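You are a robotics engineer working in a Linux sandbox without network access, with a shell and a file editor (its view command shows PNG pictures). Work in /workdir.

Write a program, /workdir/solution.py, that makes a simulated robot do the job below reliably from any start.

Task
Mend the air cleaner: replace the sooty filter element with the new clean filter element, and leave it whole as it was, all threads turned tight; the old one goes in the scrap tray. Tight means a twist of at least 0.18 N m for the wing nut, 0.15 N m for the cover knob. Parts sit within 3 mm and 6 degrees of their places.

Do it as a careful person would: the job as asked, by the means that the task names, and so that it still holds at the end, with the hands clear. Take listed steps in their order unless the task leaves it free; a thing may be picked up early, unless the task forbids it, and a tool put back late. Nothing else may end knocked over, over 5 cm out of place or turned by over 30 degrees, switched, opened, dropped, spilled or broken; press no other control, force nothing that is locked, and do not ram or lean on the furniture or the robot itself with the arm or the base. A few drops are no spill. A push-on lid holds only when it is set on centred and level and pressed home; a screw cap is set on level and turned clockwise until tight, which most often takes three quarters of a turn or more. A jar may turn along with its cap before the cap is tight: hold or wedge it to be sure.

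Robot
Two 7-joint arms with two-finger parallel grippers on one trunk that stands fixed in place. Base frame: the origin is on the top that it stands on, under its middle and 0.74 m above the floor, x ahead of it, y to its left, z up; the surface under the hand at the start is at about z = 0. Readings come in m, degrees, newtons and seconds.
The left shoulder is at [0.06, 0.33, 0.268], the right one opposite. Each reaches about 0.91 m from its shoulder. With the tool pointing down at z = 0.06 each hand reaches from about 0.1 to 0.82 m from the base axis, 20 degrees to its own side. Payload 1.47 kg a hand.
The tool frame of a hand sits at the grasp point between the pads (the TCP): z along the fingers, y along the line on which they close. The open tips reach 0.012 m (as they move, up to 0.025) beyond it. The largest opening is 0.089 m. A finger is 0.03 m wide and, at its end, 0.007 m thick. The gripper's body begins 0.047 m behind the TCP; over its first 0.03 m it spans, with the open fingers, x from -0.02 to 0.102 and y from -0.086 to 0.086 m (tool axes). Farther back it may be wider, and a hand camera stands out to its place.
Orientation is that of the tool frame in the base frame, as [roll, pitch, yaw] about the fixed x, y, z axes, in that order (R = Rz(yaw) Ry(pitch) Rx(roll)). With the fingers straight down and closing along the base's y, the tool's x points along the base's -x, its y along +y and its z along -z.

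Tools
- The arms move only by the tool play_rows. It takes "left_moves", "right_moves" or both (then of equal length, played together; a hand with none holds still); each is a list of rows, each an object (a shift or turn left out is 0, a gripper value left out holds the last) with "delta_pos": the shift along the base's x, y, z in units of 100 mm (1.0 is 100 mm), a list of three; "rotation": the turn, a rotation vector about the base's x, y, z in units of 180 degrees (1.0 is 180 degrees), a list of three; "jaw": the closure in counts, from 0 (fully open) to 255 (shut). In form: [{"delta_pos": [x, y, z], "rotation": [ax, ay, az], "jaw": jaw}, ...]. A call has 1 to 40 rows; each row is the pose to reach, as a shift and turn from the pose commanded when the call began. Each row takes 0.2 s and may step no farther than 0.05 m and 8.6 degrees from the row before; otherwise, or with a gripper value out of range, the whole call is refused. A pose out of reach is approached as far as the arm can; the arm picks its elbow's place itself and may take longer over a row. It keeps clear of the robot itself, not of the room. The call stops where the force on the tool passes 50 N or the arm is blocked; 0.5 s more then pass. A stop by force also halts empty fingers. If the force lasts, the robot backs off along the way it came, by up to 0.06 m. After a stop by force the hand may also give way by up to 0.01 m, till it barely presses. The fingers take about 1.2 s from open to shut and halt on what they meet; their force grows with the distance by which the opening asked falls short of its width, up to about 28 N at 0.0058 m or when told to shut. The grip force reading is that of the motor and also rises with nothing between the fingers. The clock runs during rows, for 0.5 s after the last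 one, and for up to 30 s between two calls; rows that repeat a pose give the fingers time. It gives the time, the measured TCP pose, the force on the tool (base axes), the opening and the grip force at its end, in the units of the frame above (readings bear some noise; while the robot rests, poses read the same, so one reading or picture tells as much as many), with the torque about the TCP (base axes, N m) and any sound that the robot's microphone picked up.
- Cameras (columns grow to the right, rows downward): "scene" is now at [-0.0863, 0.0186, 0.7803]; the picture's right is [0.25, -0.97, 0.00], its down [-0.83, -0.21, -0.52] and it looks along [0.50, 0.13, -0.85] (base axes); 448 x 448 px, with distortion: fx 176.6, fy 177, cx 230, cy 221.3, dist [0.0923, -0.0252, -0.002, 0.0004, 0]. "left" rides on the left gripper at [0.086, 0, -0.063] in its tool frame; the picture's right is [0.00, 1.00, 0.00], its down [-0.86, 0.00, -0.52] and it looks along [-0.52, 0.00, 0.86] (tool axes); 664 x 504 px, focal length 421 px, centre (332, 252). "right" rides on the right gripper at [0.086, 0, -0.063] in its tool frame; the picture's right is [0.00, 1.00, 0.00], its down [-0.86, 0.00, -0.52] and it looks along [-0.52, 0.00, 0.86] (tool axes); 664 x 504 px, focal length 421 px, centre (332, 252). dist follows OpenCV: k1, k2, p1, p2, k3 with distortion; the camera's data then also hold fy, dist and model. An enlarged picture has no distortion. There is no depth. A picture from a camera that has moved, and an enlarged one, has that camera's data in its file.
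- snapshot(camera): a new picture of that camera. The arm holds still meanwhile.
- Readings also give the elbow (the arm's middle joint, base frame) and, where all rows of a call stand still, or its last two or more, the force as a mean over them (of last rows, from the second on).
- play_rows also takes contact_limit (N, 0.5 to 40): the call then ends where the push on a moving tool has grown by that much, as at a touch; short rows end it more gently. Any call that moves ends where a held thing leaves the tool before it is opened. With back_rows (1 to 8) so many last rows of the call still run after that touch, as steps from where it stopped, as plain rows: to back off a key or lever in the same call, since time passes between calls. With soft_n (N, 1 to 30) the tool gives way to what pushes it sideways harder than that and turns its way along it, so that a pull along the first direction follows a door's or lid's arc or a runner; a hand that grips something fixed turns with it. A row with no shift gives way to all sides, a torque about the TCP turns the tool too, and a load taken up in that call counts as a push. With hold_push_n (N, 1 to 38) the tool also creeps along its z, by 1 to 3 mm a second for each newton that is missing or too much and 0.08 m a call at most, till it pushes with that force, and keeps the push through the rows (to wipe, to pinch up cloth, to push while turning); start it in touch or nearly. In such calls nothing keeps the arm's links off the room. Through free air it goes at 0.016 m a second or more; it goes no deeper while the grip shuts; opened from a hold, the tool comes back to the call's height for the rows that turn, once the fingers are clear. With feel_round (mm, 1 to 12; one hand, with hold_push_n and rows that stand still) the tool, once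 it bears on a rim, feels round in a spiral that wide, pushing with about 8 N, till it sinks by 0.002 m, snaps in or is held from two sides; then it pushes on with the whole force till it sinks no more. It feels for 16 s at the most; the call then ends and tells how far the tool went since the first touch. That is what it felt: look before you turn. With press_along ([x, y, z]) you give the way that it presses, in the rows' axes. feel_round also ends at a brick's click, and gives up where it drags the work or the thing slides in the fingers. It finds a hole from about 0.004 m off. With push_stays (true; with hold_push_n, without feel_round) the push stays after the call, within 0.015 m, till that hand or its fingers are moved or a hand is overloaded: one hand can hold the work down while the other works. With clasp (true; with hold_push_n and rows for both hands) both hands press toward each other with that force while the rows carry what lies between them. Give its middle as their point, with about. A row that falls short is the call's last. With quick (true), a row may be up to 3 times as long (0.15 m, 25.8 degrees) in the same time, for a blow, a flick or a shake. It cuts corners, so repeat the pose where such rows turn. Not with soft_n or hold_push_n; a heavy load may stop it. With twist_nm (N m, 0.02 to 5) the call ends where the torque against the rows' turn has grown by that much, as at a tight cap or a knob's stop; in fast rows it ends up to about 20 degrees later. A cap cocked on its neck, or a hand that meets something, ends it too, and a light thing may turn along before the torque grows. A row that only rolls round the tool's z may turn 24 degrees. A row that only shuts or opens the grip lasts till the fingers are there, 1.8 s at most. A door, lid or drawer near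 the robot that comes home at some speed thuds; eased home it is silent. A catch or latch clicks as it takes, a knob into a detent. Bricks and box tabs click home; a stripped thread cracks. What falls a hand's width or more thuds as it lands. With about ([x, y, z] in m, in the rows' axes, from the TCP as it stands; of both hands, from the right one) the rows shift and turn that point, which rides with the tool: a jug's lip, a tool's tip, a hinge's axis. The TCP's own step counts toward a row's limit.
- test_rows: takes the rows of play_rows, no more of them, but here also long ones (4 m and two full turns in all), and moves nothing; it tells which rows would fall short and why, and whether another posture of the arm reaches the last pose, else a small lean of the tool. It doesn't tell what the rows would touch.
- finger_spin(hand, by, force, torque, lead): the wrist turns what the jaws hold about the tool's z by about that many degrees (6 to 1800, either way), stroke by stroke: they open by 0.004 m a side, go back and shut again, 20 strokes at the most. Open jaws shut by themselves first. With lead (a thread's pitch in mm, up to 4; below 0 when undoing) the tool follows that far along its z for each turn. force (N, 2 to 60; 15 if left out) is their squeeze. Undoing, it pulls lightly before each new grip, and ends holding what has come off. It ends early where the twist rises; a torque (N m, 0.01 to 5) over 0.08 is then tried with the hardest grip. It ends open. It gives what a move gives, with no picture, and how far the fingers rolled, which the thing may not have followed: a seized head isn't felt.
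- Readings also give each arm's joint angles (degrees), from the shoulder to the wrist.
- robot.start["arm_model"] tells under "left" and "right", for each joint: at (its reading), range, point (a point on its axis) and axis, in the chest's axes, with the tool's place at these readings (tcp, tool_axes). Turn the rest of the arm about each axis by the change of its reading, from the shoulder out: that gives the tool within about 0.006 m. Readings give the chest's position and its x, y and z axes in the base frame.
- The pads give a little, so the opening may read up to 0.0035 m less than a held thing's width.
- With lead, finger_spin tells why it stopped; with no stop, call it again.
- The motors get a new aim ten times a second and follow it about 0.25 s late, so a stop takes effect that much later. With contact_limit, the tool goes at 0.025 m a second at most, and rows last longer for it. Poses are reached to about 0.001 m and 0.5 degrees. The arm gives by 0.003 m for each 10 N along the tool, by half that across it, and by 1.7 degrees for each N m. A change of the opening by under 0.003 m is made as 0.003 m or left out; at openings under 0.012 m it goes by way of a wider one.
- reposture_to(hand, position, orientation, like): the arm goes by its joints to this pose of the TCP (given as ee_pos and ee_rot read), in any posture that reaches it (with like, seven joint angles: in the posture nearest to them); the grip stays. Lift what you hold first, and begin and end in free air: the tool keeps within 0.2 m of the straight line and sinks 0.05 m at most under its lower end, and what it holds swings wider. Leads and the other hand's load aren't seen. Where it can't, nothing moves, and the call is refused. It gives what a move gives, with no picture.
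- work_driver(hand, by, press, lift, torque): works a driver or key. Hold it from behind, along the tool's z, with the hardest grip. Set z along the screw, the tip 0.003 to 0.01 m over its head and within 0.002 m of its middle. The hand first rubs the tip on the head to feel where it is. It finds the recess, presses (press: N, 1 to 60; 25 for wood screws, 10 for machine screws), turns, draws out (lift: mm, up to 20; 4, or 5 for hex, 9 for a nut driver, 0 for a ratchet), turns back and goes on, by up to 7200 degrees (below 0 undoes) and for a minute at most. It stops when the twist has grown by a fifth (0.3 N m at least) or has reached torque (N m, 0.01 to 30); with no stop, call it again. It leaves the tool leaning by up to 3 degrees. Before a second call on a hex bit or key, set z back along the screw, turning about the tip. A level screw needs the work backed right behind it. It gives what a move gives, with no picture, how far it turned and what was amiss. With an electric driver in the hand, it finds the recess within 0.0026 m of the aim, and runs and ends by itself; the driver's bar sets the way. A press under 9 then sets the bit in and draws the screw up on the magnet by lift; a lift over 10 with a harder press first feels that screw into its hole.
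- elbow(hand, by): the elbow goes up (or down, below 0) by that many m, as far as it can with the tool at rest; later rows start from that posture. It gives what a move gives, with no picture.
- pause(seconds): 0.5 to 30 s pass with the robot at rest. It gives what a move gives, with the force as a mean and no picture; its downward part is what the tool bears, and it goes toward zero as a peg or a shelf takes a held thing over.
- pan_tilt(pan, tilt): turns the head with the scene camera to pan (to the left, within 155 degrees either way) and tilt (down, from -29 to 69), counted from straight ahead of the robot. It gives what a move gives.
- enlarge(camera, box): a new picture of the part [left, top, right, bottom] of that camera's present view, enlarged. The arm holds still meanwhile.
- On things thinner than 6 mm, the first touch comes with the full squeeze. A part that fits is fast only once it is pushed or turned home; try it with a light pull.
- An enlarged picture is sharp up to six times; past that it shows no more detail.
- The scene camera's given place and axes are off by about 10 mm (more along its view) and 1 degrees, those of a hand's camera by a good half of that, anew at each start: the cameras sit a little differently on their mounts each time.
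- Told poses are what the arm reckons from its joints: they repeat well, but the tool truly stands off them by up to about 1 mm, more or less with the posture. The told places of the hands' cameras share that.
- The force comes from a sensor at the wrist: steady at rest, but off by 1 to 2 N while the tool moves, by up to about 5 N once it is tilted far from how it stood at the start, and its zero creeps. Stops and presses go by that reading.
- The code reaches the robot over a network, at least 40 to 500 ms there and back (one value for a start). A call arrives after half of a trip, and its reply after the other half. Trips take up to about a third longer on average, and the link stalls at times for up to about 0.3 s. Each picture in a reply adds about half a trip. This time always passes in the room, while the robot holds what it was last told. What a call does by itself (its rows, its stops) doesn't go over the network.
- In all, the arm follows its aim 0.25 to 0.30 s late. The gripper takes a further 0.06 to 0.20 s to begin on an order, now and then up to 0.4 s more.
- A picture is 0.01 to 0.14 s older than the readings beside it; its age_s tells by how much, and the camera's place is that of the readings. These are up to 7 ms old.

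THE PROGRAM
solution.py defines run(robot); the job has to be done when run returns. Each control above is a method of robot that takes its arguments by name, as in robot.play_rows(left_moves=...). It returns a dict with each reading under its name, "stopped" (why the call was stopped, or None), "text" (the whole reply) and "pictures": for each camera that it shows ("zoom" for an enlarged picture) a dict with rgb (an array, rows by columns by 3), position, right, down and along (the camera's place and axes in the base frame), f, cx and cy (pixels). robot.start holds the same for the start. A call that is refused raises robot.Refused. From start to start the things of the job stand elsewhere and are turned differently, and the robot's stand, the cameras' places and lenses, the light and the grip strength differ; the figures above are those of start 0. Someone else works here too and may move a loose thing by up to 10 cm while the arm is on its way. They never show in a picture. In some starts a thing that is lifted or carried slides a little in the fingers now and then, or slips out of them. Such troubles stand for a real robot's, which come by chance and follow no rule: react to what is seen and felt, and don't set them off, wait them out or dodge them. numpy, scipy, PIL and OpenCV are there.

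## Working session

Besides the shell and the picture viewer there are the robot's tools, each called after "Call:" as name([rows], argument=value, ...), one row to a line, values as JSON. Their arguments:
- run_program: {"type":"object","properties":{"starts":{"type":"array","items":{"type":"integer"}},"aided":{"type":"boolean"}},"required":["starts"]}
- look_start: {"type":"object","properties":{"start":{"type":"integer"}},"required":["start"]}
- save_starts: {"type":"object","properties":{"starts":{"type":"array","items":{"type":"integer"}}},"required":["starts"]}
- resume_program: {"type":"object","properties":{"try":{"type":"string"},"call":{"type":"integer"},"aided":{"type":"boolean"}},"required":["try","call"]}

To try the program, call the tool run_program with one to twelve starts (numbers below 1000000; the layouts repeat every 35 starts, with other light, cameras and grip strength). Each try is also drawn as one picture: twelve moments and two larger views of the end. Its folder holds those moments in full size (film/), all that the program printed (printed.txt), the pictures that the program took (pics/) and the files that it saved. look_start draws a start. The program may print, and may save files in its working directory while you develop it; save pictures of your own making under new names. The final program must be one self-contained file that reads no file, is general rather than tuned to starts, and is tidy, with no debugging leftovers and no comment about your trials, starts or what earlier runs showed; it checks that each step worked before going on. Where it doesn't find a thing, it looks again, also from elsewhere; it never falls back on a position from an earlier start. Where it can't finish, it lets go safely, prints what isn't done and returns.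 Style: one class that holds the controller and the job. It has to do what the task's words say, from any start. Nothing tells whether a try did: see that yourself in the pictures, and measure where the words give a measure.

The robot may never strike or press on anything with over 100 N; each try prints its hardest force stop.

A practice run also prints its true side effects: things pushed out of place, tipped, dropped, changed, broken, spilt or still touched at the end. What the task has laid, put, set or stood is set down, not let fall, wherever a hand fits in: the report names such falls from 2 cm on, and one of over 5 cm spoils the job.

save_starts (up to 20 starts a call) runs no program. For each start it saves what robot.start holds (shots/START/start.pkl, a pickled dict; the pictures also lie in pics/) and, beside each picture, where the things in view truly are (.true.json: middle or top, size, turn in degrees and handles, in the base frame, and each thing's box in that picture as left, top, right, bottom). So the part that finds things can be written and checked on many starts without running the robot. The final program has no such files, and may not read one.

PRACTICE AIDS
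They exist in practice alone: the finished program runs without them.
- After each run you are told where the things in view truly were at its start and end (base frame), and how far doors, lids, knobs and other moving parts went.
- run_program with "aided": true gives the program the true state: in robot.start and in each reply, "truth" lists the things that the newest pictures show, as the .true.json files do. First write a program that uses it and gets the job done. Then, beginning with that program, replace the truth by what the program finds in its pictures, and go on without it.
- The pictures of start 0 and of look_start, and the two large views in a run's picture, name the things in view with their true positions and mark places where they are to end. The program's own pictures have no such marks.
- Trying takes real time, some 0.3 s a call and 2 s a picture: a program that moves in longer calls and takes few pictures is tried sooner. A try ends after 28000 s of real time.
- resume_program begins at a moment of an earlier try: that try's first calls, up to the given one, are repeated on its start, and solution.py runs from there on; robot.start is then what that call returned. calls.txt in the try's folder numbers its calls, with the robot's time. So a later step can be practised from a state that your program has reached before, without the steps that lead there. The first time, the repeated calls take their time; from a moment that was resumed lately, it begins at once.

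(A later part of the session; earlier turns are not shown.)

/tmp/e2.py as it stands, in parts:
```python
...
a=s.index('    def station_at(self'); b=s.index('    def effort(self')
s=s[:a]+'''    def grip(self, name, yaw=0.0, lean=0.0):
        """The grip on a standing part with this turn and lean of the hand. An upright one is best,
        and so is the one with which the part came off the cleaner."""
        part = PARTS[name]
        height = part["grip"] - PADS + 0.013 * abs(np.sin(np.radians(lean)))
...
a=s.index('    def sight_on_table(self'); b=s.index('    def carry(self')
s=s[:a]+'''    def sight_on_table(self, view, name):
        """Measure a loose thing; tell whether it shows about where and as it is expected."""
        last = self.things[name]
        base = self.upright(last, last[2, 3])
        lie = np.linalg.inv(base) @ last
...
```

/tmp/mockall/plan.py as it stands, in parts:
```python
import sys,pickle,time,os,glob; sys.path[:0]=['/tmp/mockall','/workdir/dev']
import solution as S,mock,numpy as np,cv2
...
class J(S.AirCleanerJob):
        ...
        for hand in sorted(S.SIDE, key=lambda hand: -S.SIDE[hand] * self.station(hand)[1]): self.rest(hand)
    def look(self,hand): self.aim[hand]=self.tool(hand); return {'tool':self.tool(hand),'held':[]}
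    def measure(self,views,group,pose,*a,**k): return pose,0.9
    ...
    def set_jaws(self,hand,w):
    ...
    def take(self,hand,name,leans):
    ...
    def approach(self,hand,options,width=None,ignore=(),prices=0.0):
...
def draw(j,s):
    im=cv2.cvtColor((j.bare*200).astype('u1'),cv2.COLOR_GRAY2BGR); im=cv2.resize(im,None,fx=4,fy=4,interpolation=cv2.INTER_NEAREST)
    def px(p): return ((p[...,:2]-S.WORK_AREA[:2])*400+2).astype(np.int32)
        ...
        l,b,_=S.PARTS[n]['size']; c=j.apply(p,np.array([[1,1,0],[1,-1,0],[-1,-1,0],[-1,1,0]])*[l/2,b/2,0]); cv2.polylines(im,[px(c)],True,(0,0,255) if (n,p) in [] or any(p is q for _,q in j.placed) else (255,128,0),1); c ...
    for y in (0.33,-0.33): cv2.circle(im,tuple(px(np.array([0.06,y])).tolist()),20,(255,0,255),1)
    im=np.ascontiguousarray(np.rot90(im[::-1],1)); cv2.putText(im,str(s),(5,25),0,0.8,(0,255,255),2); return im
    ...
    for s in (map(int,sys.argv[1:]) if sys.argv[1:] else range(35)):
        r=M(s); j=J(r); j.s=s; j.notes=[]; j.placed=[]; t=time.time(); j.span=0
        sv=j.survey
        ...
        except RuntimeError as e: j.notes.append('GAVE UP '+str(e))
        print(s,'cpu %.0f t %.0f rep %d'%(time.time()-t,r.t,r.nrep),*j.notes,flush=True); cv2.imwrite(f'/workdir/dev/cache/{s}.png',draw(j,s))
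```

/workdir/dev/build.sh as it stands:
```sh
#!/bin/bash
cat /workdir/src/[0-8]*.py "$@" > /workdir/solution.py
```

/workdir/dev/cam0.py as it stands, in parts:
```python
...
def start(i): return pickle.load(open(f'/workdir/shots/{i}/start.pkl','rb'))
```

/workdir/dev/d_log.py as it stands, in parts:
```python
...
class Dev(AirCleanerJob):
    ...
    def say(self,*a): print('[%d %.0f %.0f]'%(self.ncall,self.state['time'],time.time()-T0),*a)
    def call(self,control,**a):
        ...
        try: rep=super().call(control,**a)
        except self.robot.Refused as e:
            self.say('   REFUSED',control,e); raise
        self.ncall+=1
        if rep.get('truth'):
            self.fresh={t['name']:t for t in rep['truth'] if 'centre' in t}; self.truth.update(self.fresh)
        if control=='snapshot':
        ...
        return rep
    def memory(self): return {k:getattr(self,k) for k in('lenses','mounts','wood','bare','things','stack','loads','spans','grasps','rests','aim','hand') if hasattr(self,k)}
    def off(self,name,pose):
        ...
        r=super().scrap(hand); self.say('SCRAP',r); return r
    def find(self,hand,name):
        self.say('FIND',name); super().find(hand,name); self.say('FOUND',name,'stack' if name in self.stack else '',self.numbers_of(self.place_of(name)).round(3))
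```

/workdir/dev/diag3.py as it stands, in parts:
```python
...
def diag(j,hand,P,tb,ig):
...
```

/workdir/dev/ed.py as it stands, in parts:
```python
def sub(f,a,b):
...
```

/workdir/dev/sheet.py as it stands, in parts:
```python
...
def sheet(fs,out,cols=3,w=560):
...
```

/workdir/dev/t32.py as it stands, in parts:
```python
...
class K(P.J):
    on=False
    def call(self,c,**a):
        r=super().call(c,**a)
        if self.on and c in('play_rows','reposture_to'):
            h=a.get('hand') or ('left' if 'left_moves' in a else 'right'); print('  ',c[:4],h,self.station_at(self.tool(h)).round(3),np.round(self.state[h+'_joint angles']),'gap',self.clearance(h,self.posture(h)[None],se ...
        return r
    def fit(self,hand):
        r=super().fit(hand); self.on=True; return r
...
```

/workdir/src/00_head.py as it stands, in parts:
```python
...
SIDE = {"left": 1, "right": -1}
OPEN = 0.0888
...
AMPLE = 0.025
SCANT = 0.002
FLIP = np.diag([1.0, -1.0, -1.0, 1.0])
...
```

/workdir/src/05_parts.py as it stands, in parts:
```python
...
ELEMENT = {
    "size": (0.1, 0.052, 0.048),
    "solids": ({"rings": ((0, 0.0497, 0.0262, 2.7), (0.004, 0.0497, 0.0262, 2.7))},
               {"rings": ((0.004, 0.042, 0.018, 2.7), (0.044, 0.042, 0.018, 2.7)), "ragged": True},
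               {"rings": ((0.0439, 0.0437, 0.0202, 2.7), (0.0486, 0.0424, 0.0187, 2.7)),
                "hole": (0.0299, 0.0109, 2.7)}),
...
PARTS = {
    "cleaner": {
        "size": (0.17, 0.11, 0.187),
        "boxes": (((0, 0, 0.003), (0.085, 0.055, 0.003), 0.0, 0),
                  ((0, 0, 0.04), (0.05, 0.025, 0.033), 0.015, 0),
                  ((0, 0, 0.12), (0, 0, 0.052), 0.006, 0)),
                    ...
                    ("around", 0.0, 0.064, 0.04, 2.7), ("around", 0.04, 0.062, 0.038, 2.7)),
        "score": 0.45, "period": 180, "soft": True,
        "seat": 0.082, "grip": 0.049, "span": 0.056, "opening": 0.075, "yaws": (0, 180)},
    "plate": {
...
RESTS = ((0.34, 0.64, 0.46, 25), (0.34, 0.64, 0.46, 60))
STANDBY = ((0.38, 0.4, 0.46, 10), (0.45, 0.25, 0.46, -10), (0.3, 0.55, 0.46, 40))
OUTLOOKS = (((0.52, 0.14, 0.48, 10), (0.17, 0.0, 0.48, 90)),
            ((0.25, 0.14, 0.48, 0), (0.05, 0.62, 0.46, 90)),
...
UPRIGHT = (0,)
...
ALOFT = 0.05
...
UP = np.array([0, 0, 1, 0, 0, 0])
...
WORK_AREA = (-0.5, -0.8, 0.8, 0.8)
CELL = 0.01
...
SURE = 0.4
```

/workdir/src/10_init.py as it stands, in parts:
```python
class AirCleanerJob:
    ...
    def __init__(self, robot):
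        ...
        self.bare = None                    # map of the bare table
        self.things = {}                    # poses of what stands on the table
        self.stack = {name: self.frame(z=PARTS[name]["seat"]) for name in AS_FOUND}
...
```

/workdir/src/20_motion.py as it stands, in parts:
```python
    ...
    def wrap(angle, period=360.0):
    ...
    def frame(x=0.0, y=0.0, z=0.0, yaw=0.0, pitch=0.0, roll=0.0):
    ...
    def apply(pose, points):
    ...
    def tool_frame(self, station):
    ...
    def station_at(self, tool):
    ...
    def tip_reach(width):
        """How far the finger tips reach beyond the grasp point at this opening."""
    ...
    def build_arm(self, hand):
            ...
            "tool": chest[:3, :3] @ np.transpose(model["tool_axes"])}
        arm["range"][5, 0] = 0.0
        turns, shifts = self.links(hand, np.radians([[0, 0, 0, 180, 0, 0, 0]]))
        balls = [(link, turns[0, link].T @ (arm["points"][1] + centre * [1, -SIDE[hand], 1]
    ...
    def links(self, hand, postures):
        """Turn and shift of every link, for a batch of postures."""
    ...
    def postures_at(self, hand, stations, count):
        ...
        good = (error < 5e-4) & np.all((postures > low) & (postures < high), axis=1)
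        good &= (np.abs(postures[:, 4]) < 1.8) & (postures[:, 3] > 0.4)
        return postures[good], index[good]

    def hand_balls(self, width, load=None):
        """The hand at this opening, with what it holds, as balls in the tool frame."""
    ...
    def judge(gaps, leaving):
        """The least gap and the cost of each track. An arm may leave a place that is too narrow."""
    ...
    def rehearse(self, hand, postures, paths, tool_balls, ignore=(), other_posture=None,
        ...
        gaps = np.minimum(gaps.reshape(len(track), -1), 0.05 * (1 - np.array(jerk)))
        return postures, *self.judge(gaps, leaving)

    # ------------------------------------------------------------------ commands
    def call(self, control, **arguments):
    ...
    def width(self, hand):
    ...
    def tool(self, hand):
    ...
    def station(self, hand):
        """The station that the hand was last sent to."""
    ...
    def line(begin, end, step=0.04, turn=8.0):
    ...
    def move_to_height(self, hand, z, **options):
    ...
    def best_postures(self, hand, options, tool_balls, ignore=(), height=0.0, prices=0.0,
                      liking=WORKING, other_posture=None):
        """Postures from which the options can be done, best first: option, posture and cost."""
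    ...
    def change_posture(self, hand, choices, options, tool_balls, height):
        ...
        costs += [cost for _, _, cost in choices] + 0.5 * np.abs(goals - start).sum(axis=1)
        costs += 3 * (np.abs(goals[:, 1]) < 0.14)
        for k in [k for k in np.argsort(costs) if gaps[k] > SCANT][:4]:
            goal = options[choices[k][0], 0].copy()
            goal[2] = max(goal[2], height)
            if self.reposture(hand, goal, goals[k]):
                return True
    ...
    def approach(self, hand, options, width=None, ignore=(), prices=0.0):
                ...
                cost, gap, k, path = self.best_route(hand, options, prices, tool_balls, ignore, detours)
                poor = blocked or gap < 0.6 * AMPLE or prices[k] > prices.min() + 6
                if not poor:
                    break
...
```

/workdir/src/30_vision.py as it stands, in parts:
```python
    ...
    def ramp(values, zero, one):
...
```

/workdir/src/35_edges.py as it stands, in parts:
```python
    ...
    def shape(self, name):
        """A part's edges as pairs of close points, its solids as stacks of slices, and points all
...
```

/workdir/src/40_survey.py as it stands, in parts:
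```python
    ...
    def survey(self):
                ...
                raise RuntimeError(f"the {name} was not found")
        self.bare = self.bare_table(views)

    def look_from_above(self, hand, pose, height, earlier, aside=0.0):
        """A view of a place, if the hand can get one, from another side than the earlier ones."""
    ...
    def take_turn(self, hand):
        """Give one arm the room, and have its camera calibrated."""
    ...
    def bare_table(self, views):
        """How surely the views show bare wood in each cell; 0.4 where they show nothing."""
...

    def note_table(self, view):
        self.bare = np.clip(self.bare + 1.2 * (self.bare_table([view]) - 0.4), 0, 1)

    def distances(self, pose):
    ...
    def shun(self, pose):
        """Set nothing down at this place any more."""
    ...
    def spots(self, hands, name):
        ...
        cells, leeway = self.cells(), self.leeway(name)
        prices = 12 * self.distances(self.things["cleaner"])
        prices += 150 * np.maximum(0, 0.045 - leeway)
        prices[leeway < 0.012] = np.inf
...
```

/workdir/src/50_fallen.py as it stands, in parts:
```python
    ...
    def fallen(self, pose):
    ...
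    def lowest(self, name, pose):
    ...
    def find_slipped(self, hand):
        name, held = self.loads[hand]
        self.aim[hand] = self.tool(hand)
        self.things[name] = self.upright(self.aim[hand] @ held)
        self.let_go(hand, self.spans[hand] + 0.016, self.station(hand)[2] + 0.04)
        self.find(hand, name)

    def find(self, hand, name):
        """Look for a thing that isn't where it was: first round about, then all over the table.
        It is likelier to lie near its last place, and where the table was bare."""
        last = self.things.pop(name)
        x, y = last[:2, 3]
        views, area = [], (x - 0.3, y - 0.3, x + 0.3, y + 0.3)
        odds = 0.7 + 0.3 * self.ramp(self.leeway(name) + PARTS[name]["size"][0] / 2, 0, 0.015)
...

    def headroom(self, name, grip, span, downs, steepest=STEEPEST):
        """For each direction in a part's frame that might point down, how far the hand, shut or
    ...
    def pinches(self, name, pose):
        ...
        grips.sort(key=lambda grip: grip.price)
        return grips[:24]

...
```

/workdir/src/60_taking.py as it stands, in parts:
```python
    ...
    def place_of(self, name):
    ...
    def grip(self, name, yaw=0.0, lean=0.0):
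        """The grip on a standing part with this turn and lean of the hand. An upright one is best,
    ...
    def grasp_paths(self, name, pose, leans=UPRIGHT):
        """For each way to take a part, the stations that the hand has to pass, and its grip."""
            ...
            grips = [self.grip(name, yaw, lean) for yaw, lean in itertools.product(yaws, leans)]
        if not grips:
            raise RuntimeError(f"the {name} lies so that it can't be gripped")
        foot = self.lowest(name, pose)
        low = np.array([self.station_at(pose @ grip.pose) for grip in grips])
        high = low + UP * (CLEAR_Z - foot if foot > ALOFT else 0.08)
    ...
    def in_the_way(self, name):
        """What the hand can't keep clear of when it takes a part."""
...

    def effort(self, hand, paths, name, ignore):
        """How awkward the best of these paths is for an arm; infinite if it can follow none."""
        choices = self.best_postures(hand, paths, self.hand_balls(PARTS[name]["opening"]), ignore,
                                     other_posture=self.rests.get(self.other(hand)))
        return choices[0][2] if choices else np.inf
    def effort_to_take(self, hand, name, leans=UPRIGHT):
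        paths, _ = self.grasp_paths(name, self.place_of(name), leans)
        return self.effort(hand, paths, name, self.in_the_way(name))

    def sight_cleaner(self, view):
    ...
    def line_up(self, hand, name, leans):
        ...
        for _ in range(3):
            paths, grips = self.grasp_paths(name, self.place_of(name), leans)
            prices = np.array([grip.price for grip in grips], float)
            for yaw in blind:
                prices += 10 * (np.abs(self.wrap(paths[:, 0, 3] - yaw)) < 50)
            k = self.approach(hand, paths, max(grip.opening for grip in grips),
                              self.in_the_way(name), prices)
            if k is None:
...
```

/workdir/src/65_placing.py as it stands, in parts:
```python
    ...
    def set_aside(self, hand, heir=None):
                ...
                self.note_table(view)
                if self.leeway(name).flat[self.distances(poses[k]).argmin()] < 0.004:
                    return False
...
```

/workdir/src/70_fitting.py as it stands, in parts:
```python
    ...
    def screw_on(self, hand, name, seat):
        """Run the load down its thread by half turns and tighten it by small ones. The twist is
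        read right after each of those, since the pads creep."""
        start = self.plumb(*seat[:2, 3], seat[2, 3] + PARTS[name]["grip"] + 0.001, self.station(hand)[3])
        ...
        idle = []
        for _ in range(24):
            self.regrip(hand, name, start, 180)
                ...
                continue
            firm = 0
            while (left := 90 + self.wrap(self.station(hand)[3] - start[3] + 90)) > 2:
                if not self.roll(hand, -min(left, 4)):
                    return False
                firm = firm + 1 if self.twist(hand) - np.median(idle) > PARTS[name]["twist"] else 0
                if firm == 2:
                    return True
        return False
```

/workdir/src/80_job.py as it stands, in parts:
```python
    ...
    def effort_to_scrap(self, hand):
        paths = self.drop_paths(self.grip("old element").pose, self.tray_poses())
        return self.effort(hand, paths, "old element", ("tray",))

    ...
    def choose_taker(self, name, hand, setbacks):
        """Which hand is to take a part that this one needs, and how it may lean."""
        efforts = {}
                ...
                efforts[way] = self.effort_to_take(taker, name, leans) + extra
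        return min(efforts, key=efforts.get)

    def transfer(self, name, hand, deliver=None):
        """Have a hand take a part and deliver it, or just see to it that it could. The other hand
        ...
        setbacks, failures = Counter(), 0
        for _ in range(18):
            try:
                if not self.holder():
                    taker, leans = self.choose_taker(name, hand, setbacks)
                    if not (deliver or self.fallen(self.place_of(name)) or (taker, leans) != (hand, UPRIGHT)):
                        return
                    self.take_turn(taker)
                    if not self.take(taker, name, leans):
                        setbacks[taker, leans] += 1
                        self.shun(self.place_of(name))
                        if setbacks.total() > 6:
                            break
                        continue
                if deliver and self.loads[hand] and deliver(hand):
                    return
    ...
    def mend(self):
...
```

View /workdir/pics/s.png

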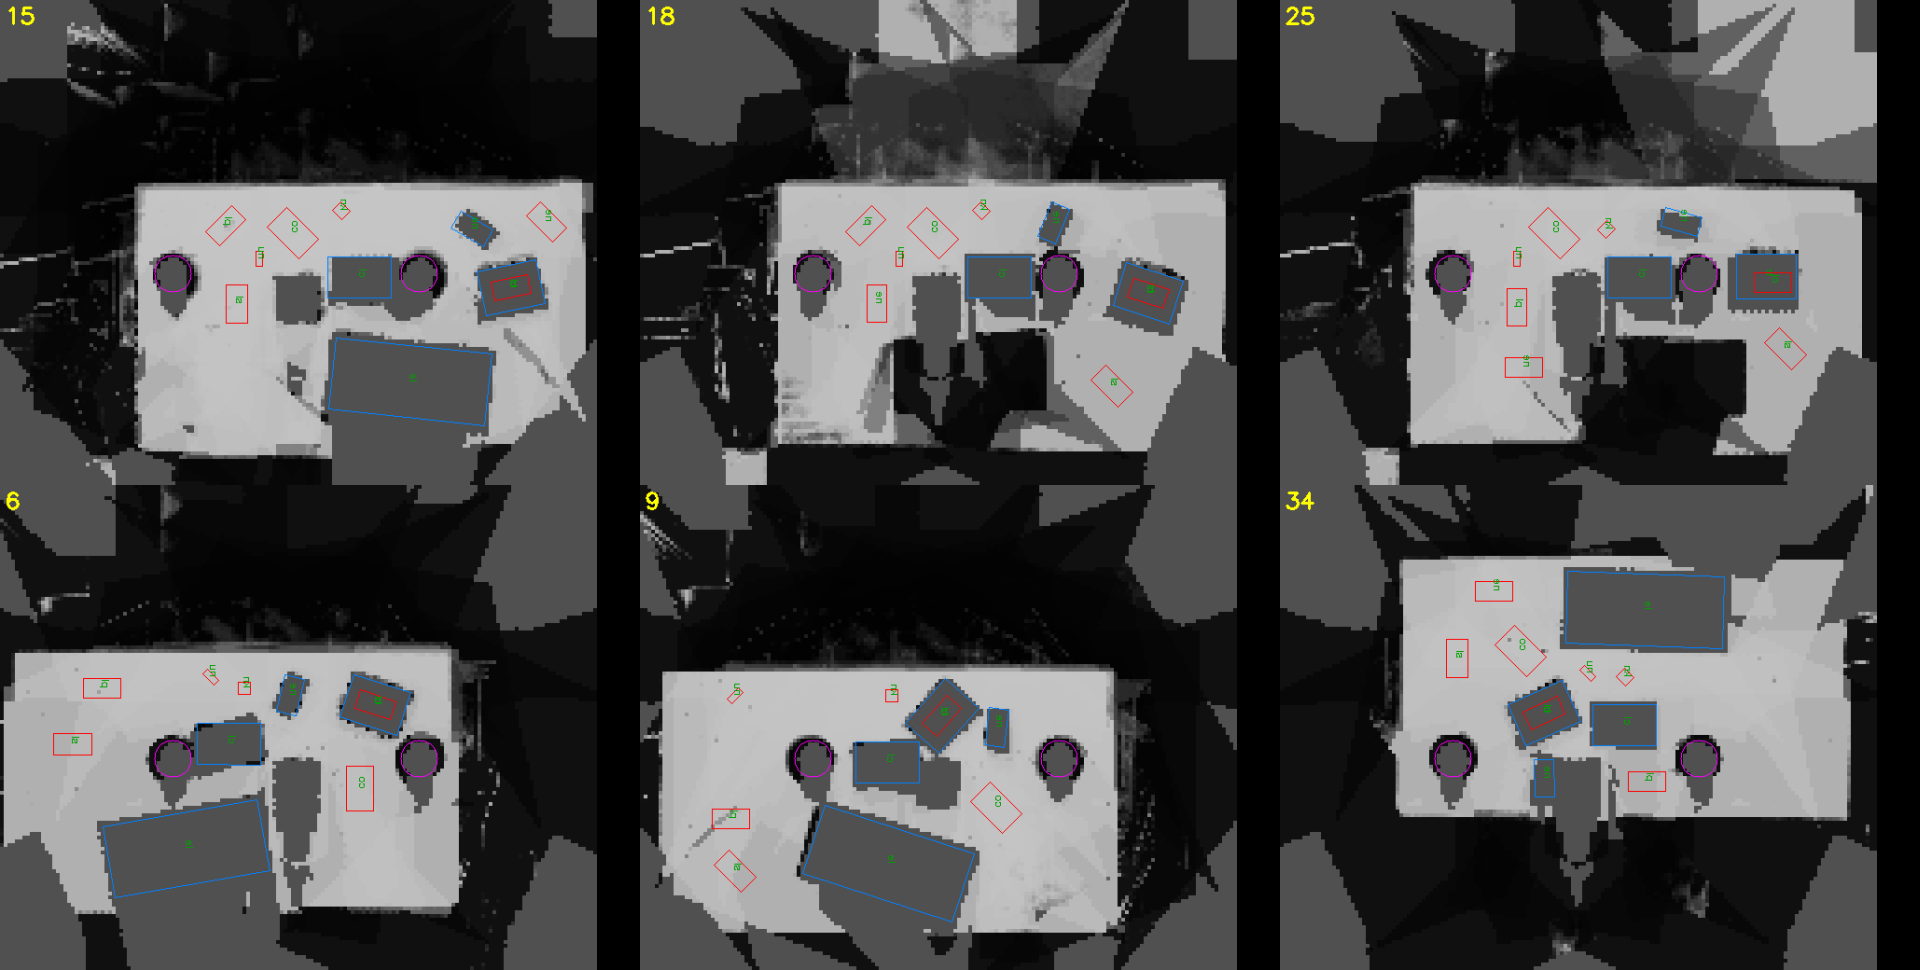

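View /workdir/runs/033_start15/film.png

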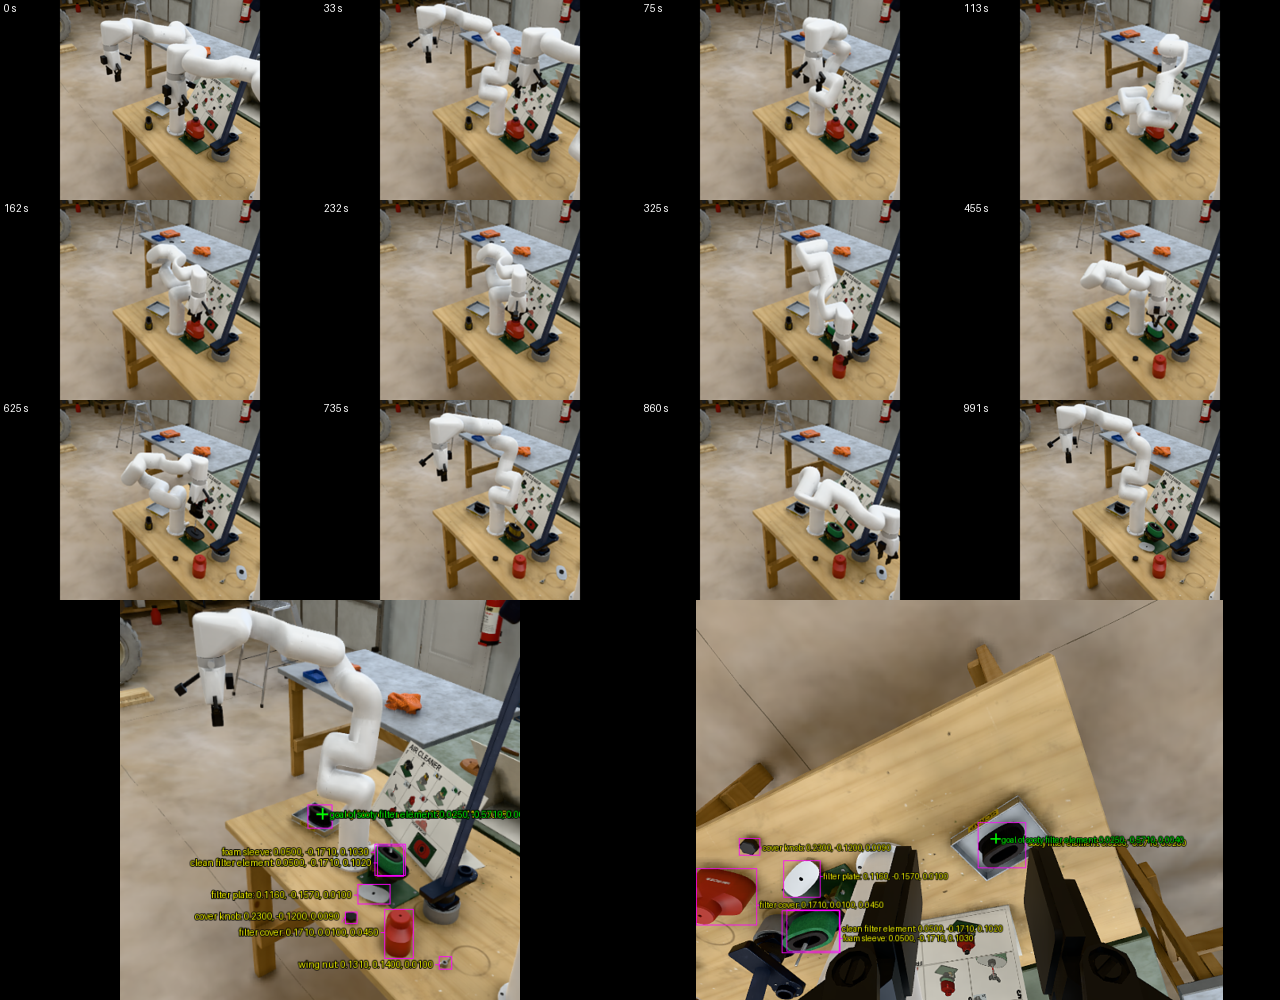

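```bash
cd /workdir; cp -r src src_v2; python3 - <<'E'
import sys; sys.path.insert(0,'/workdir/dev')
from ed import sub
sub('20_motion.py','''        arm["range"][5, 0] = 0.0
''','''        arm["range"][[3, 5], 0] = np.radians([38, 0])
''')
sub('20_motion.py','''        good &= (np.abs(postures[:, 4]) < 1.8) & (postures[:, 3] > 0.4)
''','''        good &= np.abs(postures[:, 4]) < 1.8
''')
sub('20_motion.py','''        return postures, *self.judge(gaps, leaving)
''','''        gaps, costs = self.judge(gaps, leaving)
        return postures, gaps, costs + self.exposure(hand, paths)

    def exposure(self, hand, paths):
        """The price of carrying a load on these paths where, if it slipped, it would be lost."""
        if not self.loads[hand]:
            return 0.0
        risks = self.at(self.brink, np.linspace(paths[:, :-1], paths[:, 1:], 8)).mean(axis=0)
        return 15 * np.sum(risks * (0.04 + np.linalg.norm(np.diff(paths[..., :3], axis=1), axis=2)), axis=1)
''')
sub('20_motion.py','''        costs += 3 * (np.abs(goals[:, 1]) < 0.14)
''','''        costs += 3 * (np.abs(goals[:, 1]) < 0.14)
        turns, shifts = self.links(hand, sweeps[::3].reshape(-1, 7))
        arcs = (turns[:, 7] @ self.arms[hand]["tcp"] + shifts[:, 7]).reshape(-1, len(goals), 3)
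        costs += self.exposure(hand, arcs.transpose(1, 0, 2))
''')
sub('20_motion.py','''                poor = blocked or gap < 0.6 * AMPLE or prices[k] > prices.min() + 6
''','''                enough = 0.6 * AMPLE if np.ptp(path[:5, :3], axis=0).max() > 0.01 else 2 * SCANT
                poor = blocked or gap < enough or prices[k] > prices.min() + 6
                poor = poor or not detours and np.any(self.exposure(hand, path[None, :5]) > 4)
''')
sub('10_init.py','''        self.things = {} ''','''        self.brink = None                   # map of how easily a dropped part would leave it
        self.things = {} ''')
sub('05_parts.py','''STANDBY = ((0.38, 0.4, 0.46, 10), (0.45, 0.25, 0.46, -10), (0.3, 0.55, 0.46, 40))
''','''STANDBY = ((0.38, 0.4, 0.46, 10), (0.45, 0.25, 0.46, -10), (0.3, 0.55, 0.46, 40),
           (0.2, 0.02, 0.44, -60), (0.18, 0.62, 0.44, 60))
''')
sub('40_survey.py','''        self.bare = self.bare_table(views)
''','''        self.bare = self.bare_table(views)
        self.outline_table()
''')
sub('40_survey.py','''    def note_table(self, view):
''','''    def outline_table(self):
        """Take the table's top to be the hull of the bare wood that joins the cleaner."""
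        bare = cv2.erode((self.bare > 0.6).astype(np.uint8), np.ones((3, 3), np.uint8))
        labels = cv2.connectedComponents(bare)[1]
        own = np.isin(labels, labels[self.distances(self.things["cleaner"]) < 0.17]) * bare
        if not own.any():
            raise RuntimeError("no bare table was found round the cleaner")
        top = cv2.fillConvexPoly(own, cv2.convexHull(cv2.findNonZero(own)), 1)
        self.brink = self.ramp(CELL * cv2.distanceTransform(top, cv2.DIST_L2, 5), 0.15, 0) ** 2

    @staticmethod
    def at(table_map, points):
        """What a map of the table holds under some points."""
        squares = np.round((np.asarray(points)[..., :2] - WORK_AREA[:2]) / CELL).astype(int)
        columns, rows = np.moveaxis(np.clip(squares, 0, np.subtract(table_map.shape[::-1], 1)), -1, 0)
        return table_map[rows, columns]

    def note_table(self, view):
''')
sub('40_survey.py','''        prices = 12 * self.distances(self.things["cleaner"])
''','''        prices = 12 * self.distances(self.things["cleaner"]) + 5 * self.brink
''')
sub('65_placing.py','''self.leeway(name).flat[self.distances(poses[k]).argmin()] < 0.004''','''self.at(self.leeway(name), poses[k][:3, 3]) < 0.004''')
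sub('60_taking.py','''        name, held = self.loads[hand]
        squeeze = np.diag([1, self.width(hand) / self.spans[hand] if "soft" in PARTS[name] else 1, 1, 1])
        pose, merit = self.measure([view], [(name, squeeze @ FLIP @ held)], view["tool"] @ FLIP,
                                   (0.008, 0.0015, 0.012, PARTS[name].get("play", 3), 12, 0))
        if merit > SURE:
            self.loads[hand] = name, np.linalg.inv(view["tool"]) @ pose @ FLIP @ held
            view["held"] = [(name, pose @ FLIP @ held)]
''','''        name, held = self.loads[hand]
        squeeze = np.diag([1, self.width(hand) / self.spans[hand] if "soft" in PARTS[name] else 1, 1, 1])
        best = SURE
        for play in sorted({3, PARTS[name].get("play", 3)}):
            pose, merit = self.measure([view], [(name, squeeze @ FLIP @ held)], view["tool"] @ FLIP,
                                       (0.008, 0.0015, 0.012, play, 12, 0))
            if merit > best:
                best, view["held"] = merit, [(name, pose @ FLIP @ held)]
                self.loads[hand] = name, np.linalg.inv(view["tool"]) @ pose @ FLIP @ held
            if merit > 0.75:
                break
''')
sub('05_parts.py','''        "score": 0.45, "period": 180,
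        "seat": 0.126,''','''        "score": 0.45, "period": 180, "play": 20,
        "seat": 0.126,''')
sub('05_parts.py','''        "score": 0.45, "period": 180,
        "seat": 0.078, "grip": 0.092,''','''        "score": 0.45, "period": 180, "play": 20,
        "seat": 0.078, "grip": 0.092,''')
sub('70_fitting.py','''        """Run the load down its thread by half turns and tighten it by small ones. The twist is
        read right after each of those, since the pads creep."""''','''        """Run the load down its thread by half turns and tighten it by small ones. The twist is
        read right after each of those, since the pads creep, and judged by the last three."""''')
sub('70_fitting.py','''            firm = 0
''','''            twists = [0.0, 0.0]
''')
sub('70_fitting.py','''                firm = firm + 1 if self.twist(hand) - np.median(idle) > PARTS[name]["twist"] else 0
                if firm == 2:
                    return True
''','''                twists.append(self.twist(hand) - np.median(idle))
                if np.mean(twists[-3:]) > PARTS[name]["twist"]:
                    return True
''')
sub('50_fallen.py','return grips[:24]','return grips[:48]')
sub('50_fallen.py','''    def headroom(self''','''    def drag(self, name):
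        """Press lightly on a part that can't be gripped where it lies, and slide it into the open."""
        pose = self.things.pop(name)
        leeway, cloud = self.leeway(name), self.apply(pose, self.shape(name)[2])
        self.things[name], top = pose, cloud.mean(axis=0)
        apart = np.linalg.norm(cloud[:, :2] - top[:2], axis=1)
        top[2] = cloud[apart < apart.min() + 0.012, 2].max()
        pulls = [0.08 * self.frame(yaw=yaw)[:3, 0] for yaw in range(0, 360, 20)]
        pull = max(pulls, key=lambda pull: self.at(leeway - 0.05 * self.brink,
                                                   [top + pull / 2, top + pull]).sum())
        tips = [self.station_at(self.tool_frame((*top, yaw, lean)) @ self.frame(z=-self.tip_reach(0)))
                for yaw, lean in itertools.product(range(0, 360, 30), (0, -20, 20, -40))]
        shifts = np.array([0, 0, 1, 1])[:, None] * np.append(pull, np.zeros(3))
        paths = np.array(tips)[:, None] + shifts + np.array([0.05, 0.01, 0.01, 0.05])[:, None] * UP
        hand = min(SIDE, key=lambda hand: self.effort(hand, paths, 0.0, (name,)))
        self.take_turn(hand)
        self.set_jaws(hand, 0.0)
        k = self.approach(hand, paths, ignore=(name,), prices=np.abs(paths[:, 0, 4]) / 12)
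        if k is None:
            raise RuntimeError(f"the {name} lies where no hand can get at it")
        self.move_to_height(hand, max(tips[k][2] - 0.01, 0.028), step=0.003, contact_limit=3)
        here = self.station(hand)
        self.play(hand, self.line(here, here + shifts[-1], 0.008), hold_push_n=4, press_along=[0, 0, -1])
        self.move_to_height(hand, here[2] + 0.05)
        self.set_jaws(hand, PARTS[name]["opening"])
        self.things[name] = self.frame(*pull) @ pose
        self.find(hand, name)

    def headroom(self''')
sub('60_taking.py','''    def effort(self, hand, paths, name, ignore):
        """How awkward the best of these paths is for an arm; infinite if it can follow none."""
        choices = self.best_postures(hand, paths, self.hand_balls(PARTS[name]["opening"]), ignore,
''','''    def effort(self, hand, paths, opening, ignore):
        """How awkward the best of these paths is for an arm; infinite if it can follow none."""
        choices = self.best_postures(hand, paths, self.hand_balls(opening), ignore,
''')
sub('60_taking.py','''        paths, _ = self.grasp_paths(name, self.place_of(name), leans)
        return self.effort(hand, paths, name, self.in_the_way(name))
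''','''        paths, grips = self.grasp_paths(name, self.place_of(name), leans)
        if not grips:
            return np.inf
        return self.effort(hand, paths, max(grip.opening for grip in grips), self.in_the_way(name))
''')
sub('60_taking.py','''            raise RuntimeError(f"the {name} lies so that it can't be gripped")
''','''            return np.zeros((0, 3, 6)), grips
''')
sub('60_taking.py','''            prices = np.array([grip.price for grip in grips], float)
''','''            if not grips:
                break
            prices = np.array([grip.price for grip in grips], float)
''')
sub('60_taking.py','''                paths, grips = self.grasp_paths(name, self.place_of(name), leans)
                turns = np.abs(self.wrap(paths[:, 0, 3:] - here[3:])).sum(axis=1)
                k = turns.argmin()
                if turns[k] < 10 and np.linalg.norm(paths[k, 0, :2] - here[:2]) < 0.012:
                    return paths[k], grips[k]
''','''                for path, grip in zip(*self.grasp_paths(name, self.place_of(name), leans)):
                    if (np.abs(self.wrap(path[0, 3:] - here[3:])).sum() < 7.5
                            and np.linalg.norm(path[0, :2] - here[:2]) < 0.012):
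                        return path, grip
''')
sub('80_job.py','''self.effort(hand, paths, "old element", ("tray",))''','''self.effort(hand, paths, ELEMENT["opening"], ("tray",))''')
sub('80_job.py','''        """Which hand is to take a part that this one needs, and how it may lean."""''','''        """Which hand is to take a part that this one needs, and how it may lean; None if no hand
        can get at it."""''')
sub('80_job.py','''        return min(efforts, key=efforts.get)

    def transfer''','''        return min(efforts, key=efforts.get) if min(efforts.values()) < np.inf else None

    def pick_up(self, name, hand, way, setbacks):
        """Take a part in the chosen way. If there is none, look at it closely, and then drag it."""
        if way:
            self.take_turn(way[0])
            if self.take(way[0], name, way[1]):
                return
            self.shun(self.place_of(name))
        elif name in self.things:
            if setbacks[None] and self.lowest(name, self.things[name]) < ALOFT:
                self.drag(name)
            else:
                self.take_turn(hand)
                self.find(hand, name)
        setbacks[way] += 1
        if setbacks.total() > 8:
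            raise RuntimeError(f"the {name} could not be taken")

    def transfer''')
sub('80_job.py','''                    taker, leans = self.choose_taker(name, hand, setbacks)
                    if not (deliver or self.fallen(self.place_of(name)) or (taker, leans) != (hand, UPRIGHT)):
                        return
                    self.take_turn(taker)
                    if not self.take(taker, name, leans):
                        setbacks[taker, leans] += 1
                        self.shun(self.place_of(name))
                        if setbacks.total() > 6:
                            break
                        continue
''','''                    way = self.choose_taker(name, hand, setbacks)
                    if way == (hand, UPRIGHT) and not deliver and not self.fallen(self.place_of(name)):
                        return
                    self.pick_up(name, hand, way, setbacks)
''')
sub('80_job.py','for _ in range(18):','for _ in range(24):')
E
sed -i 's/self.things,self.bare=pickle.load(open(f,.rb.))/self.things,self.bare=pickle.load(open(f,"rb")); self.outline_table()/' dev/plan.py
sed -i "s/'lenses','mounts','wood','bare',/'lenses','mounts','wood','bare','brink',/" dev/d_log.py
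python3 - <<'E'
p='/workdir/dev/plan.py'; s=open(p).read()
s=s.replace("im=cv2.cvtColor((j.bare*200).astype('u1'),cv2.COLOR_GRAY2BGR);","im=cv2.cvtColor((j.bare*200).astype('u1'),cv2.COLOR_GRAY2BGR); im[...,2]=np.maximum(im[...,2],j.brink*255);")
s=s.replace("    for y in (0.33,-0.33)","    for tr in j.tracks: cv2.polylines(im,[px(np.array(tr))],False,(0,200,200),1)\n    for y in (0.33,-0.33)")
s=s.replace("    def look(self,hand)","""    def call(self,c,**a):
        h=self.holder(); p=h and self.tool(h)[:3,3]; r=super().call(c,**a)
        if h and c in('play_rows','reposture_to'):
            q=self.tool(h)[:3,3]; self.tracks.append([p,q]); d=np.linalg.norm(q-p); self.carried+=d; self.exposed+=d*(self.at(self.brink,np.linspace(p,q,10))>0.8).mean()
        return r
    def look(self,hand)""")
s=s.replace("j.placed=[]; t=","j.placed=[]; j.tracks=[]; j.carried=j.exposed=0; t=")
s=s.replace("rep %d'%(time.time()-t,r.t,r.nrep)","rep %d carried %.1f exposed %.2f'%(time.time()-t,r.t,r.nrep,j.carried,j.exposed)")
open(p,'w').write(s)
E
dev/build.sh; cd dev; (OMP_NUM_THREADS=1 timeout 550 python3 plan.py 15 18 25 34 > /tmp/a.txt 2>&1 &  OMP_NUM_THREADS=1 timeout 550 python3 plan.py 6 9 0 22 >/tmp/b.txt 2>&1; wait); cat /tmp/a.txt /tmp/b.txt
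```

```text
15 cpu 64 t 446 rep 11 carried 9.9 exposed 0.00 cal r [(150, 0.32), (30, 0.32), (-90, 0.32)] r:kno r:cov r:nut r:pla (gap 8) r:sle r:new/40 r:old r:new (gap 8) r:sle (gap 8) r:pla r:nut r:cov r:kno
18 cpu 83 t 455 rep 11 carried 10.4 exposed 0.00 cal r [(150, 0.32), (30, 0.32), (-90, 0.32)] r:kno r:cov r:nut r:pla r:sle r:new/40 (gap 11) r:old r:new (gap 9) r:sle (gap 7) r:pla r:nut r:cov r:kno
25 cpu 107 t 500 rep 22 carried 11.1 exposed 0.00 cal r [(150, 0.32), (30, 0.32), (-90, 0.32)] r:kno r:cov r:nut r:pla (gap 7) r:sle cal l [(-30, 0.4), (150, 0.32), (60, 0.24)] l:new r:old r:new (gap 9) r:sle (gap 9) r:pla (gap 7) r:nut r:cov r:kno
34 cpu 39 t 421 rep 6 carried 8.3 exposed 0.00 cal l [(-120, 0.32), (0, 0.4), (150, 0.24)] l:kno l:cov l:nut l:pla l:sle (gap 6) l:new/-60 l:old l:new l:sle l:pla l:nut l:cov l:kno
6 cpu 77 t 413 rep 13 carried 9.7 exposed 0.00 cal l [(-90, 0.32), (150, 0.4), (30, 0.32)] l:kno l:cov l:nut l:pla l:sle l:old l:new l:sle l:pla l:nut l:cov l:kno
9 cpu 78 t 415 rep 12 carried 9.3 exposed 0.00 cal l [(0, 0.4), (150, 0.32), (-90, 0.24)] l:kno l:cov l:nut l:pla l:sle l:old l:new l:sle l:pla l:nut l:cov l:kno
0 cpu 33 t 396 rep 6 carried 8.0 exposed 0.00 cal r [(120, 0.32), (0, 0.32), (-150, 0.24)] r:kno r:cov r:nut r:pla r:sle r:old r:new r:sle r:pla r:nut r:cov r:kno
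22 cpu 22 t 383 rep 4 carried 8.6 exposed 0.00 cal r [(180, 0.32), (30, 0.32), (-60, 0.24)] r:kno r:cov r:nut r:pla r:sle r:old r:new r:sle r:pla r:nut r:cov r:kno
```

```bash
cd /workdir; python3 - <<'E'
import sys; sys.path.insert(0,'dev')
from sheet import sheet
import cv2
ims=[cv2.imread(f'dev/cache/{s}.png') for s in (15,18,25,6,0,22)]
sheet(ims,'pics/s.png',3,560)
E
cat > dev/d_drop.py <<'E'

class Dropper(Dev):
    """Practice only: lets go of loads on the way, to exercise the recovery."""
    left=None; drops=0; chance=0.4
    def call(self,control,**a):
        h=self.holder(); rows=h and a.get(h+'_moves')
        if not h: self.left=None
        if control=='play_rows' and rows and not any('jaw' in r for r in rows):
            if self.left is None:
                r=self.dice; name=self.loads[h][0]
                p=self.chance*(0.3 if name in self.dropped else 1)
                self.left=(r.uniform(0.02,0.14) if r.uniform()<0.6 else r.uniform(0.14,0.45)) if r.uniform()<p else 1e9
            run=np.cumsum(np.linalg.norm(np.diff([[0,0,0]]+[r['delta_pos'] for r in rows],axis=0),axis=1))/10
            if run[-1]>self.left and 'contact_limit' not in a:
                k=int(np.searchsorted(run,self.left)); rows=[dict(r) for r in rows[:k+4]]
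                for r in rows[k:]: r['jaw']=int(255*(1-(self.spans[h]+0.007)/OPEN))
                rows+=rows[-1:]*2
                self.dropped.add(self.loads[h][0]); self.left=None
                super().call(control,**{h+'_moves':rows[:40]}); self.say('DROPPED',self.loads[h][0],self.tool(h)[:3,3]); raise self.Slipped
            self.left-=run[-1]
        return super().call(control,**a)
def run(robot):
    sys.stdout=open('out.txt','w',buffering=1)
    j=Dropper(robot); j.dropped=set(); j.dice=np.random.default_rng(int(abs(robot.start['right_ee_pos'][0])*1e4+robot.start['pictures']['left']['rgb'].sum()))
    try: j.mend(); print('DONE')
    except RuntimeError as e: print('GAVE UP',e); j.give_up(e)
    except Exception:
        import traceback; traceback.print_exc(file=sys.stdout)
E
cat > dev/sum.sh <<'E'
#!/bin/bash
for d in /workdir/runs/$1_start*; do echo "== $(basename $d) $(grep '^\[' $d/out.txt | tail -1 | cut -d']' -f1)]"; grep -E 'TAKE.*False|FIT.*False|SCRAP False|FIND|MADE OUT|GAVE|DONE|Traceback|Error|SET DOWN -> False|DROPPED|DRAG|FIT knob True' $d/out.txt | sed 's/^\[\([0-9]*\) [0-9 ]*\]/\1/; s/  */ /g; s/MADE OUT [a-z ]*\[[^]]*\] yaw [-0-9]* /~/; s/ yaw [-0-9.]*//' | uniq | tr '\n' ';' | cut -c1-${2:-1500}; echo; done
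E
chmod +x dev/sum.sh
python3 - <<'E'
p='/workdir/dev/d_log.py'; s=open(p).read()
s=s.replace("    def find(self,hand,name):","    def drag(self,name):\n        self.say('DRAG',name); super().drag(name)\n    def find(self,hand,name):")
s=s.replace("        except self.robot.Refused as e:\n            self.say('   REFUSED',control,e); raise\n","        except self.robot.Refused as e:\n            self.ncall+=1; self.say('   REFUSED',control,e); raise\n        except self.Slipped:\n            self.ncall+=1; self.say('SLIPPED in',control); raise\n")
open(p,'w').write(s)
E
grep -n -i refus runs/033_start15/calls.txt | head -3; sed -n 428,436p runs/033_start15/calls.txt | cut -c1-150; tail -1 runs/033_start15/calls.txt | cut -c1-100
```

```text
428 868.6 s play_rows
429 873.8 s play_rows
430 878.1 s reposture_to
431 880.9 s test_rows
432 882.7 s play_rows
433 886.2 s play_rows
434 888.5 s play_rows
435 889.7 s pause
436 889.9 s snapshot
474 991.1 s reposture_to
```

View /workdir/pics/s.png

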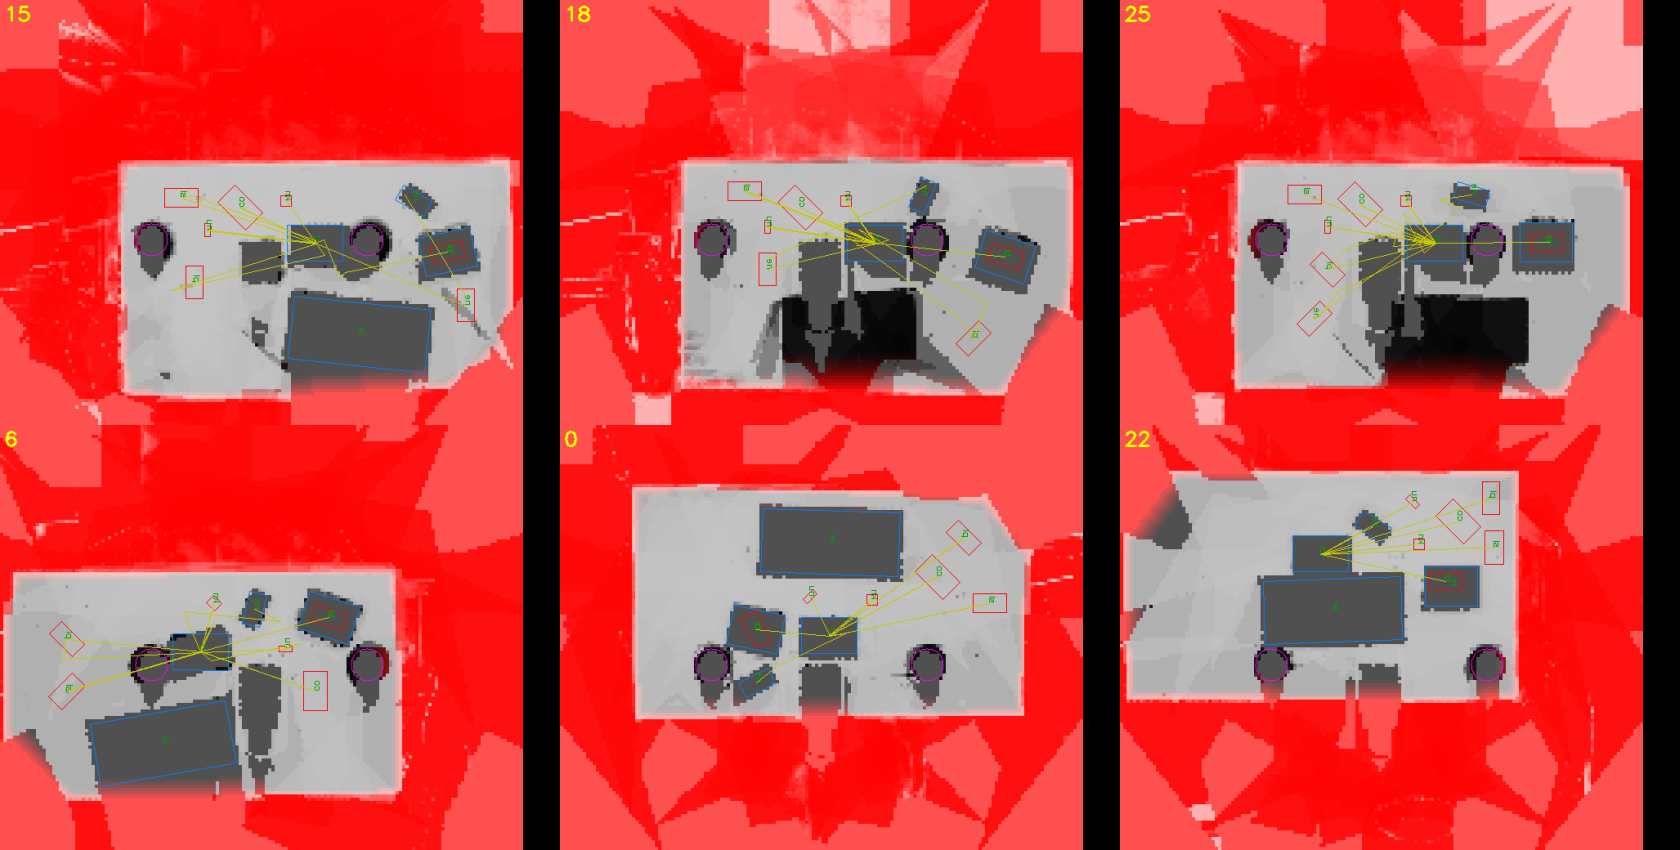

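```bash
cd /workdir; sed -i "s/self.ncall+=1; self.say('   REFUSED'/self.say('   REFUSED'/" dev/d_log.py; dev/build.sh dev/d_log.py dev/d_drop.py; python3 -c "import solution"; python3 -m pyflakes solution.py 2>/dev/null | head
```

```text
(no output)
```

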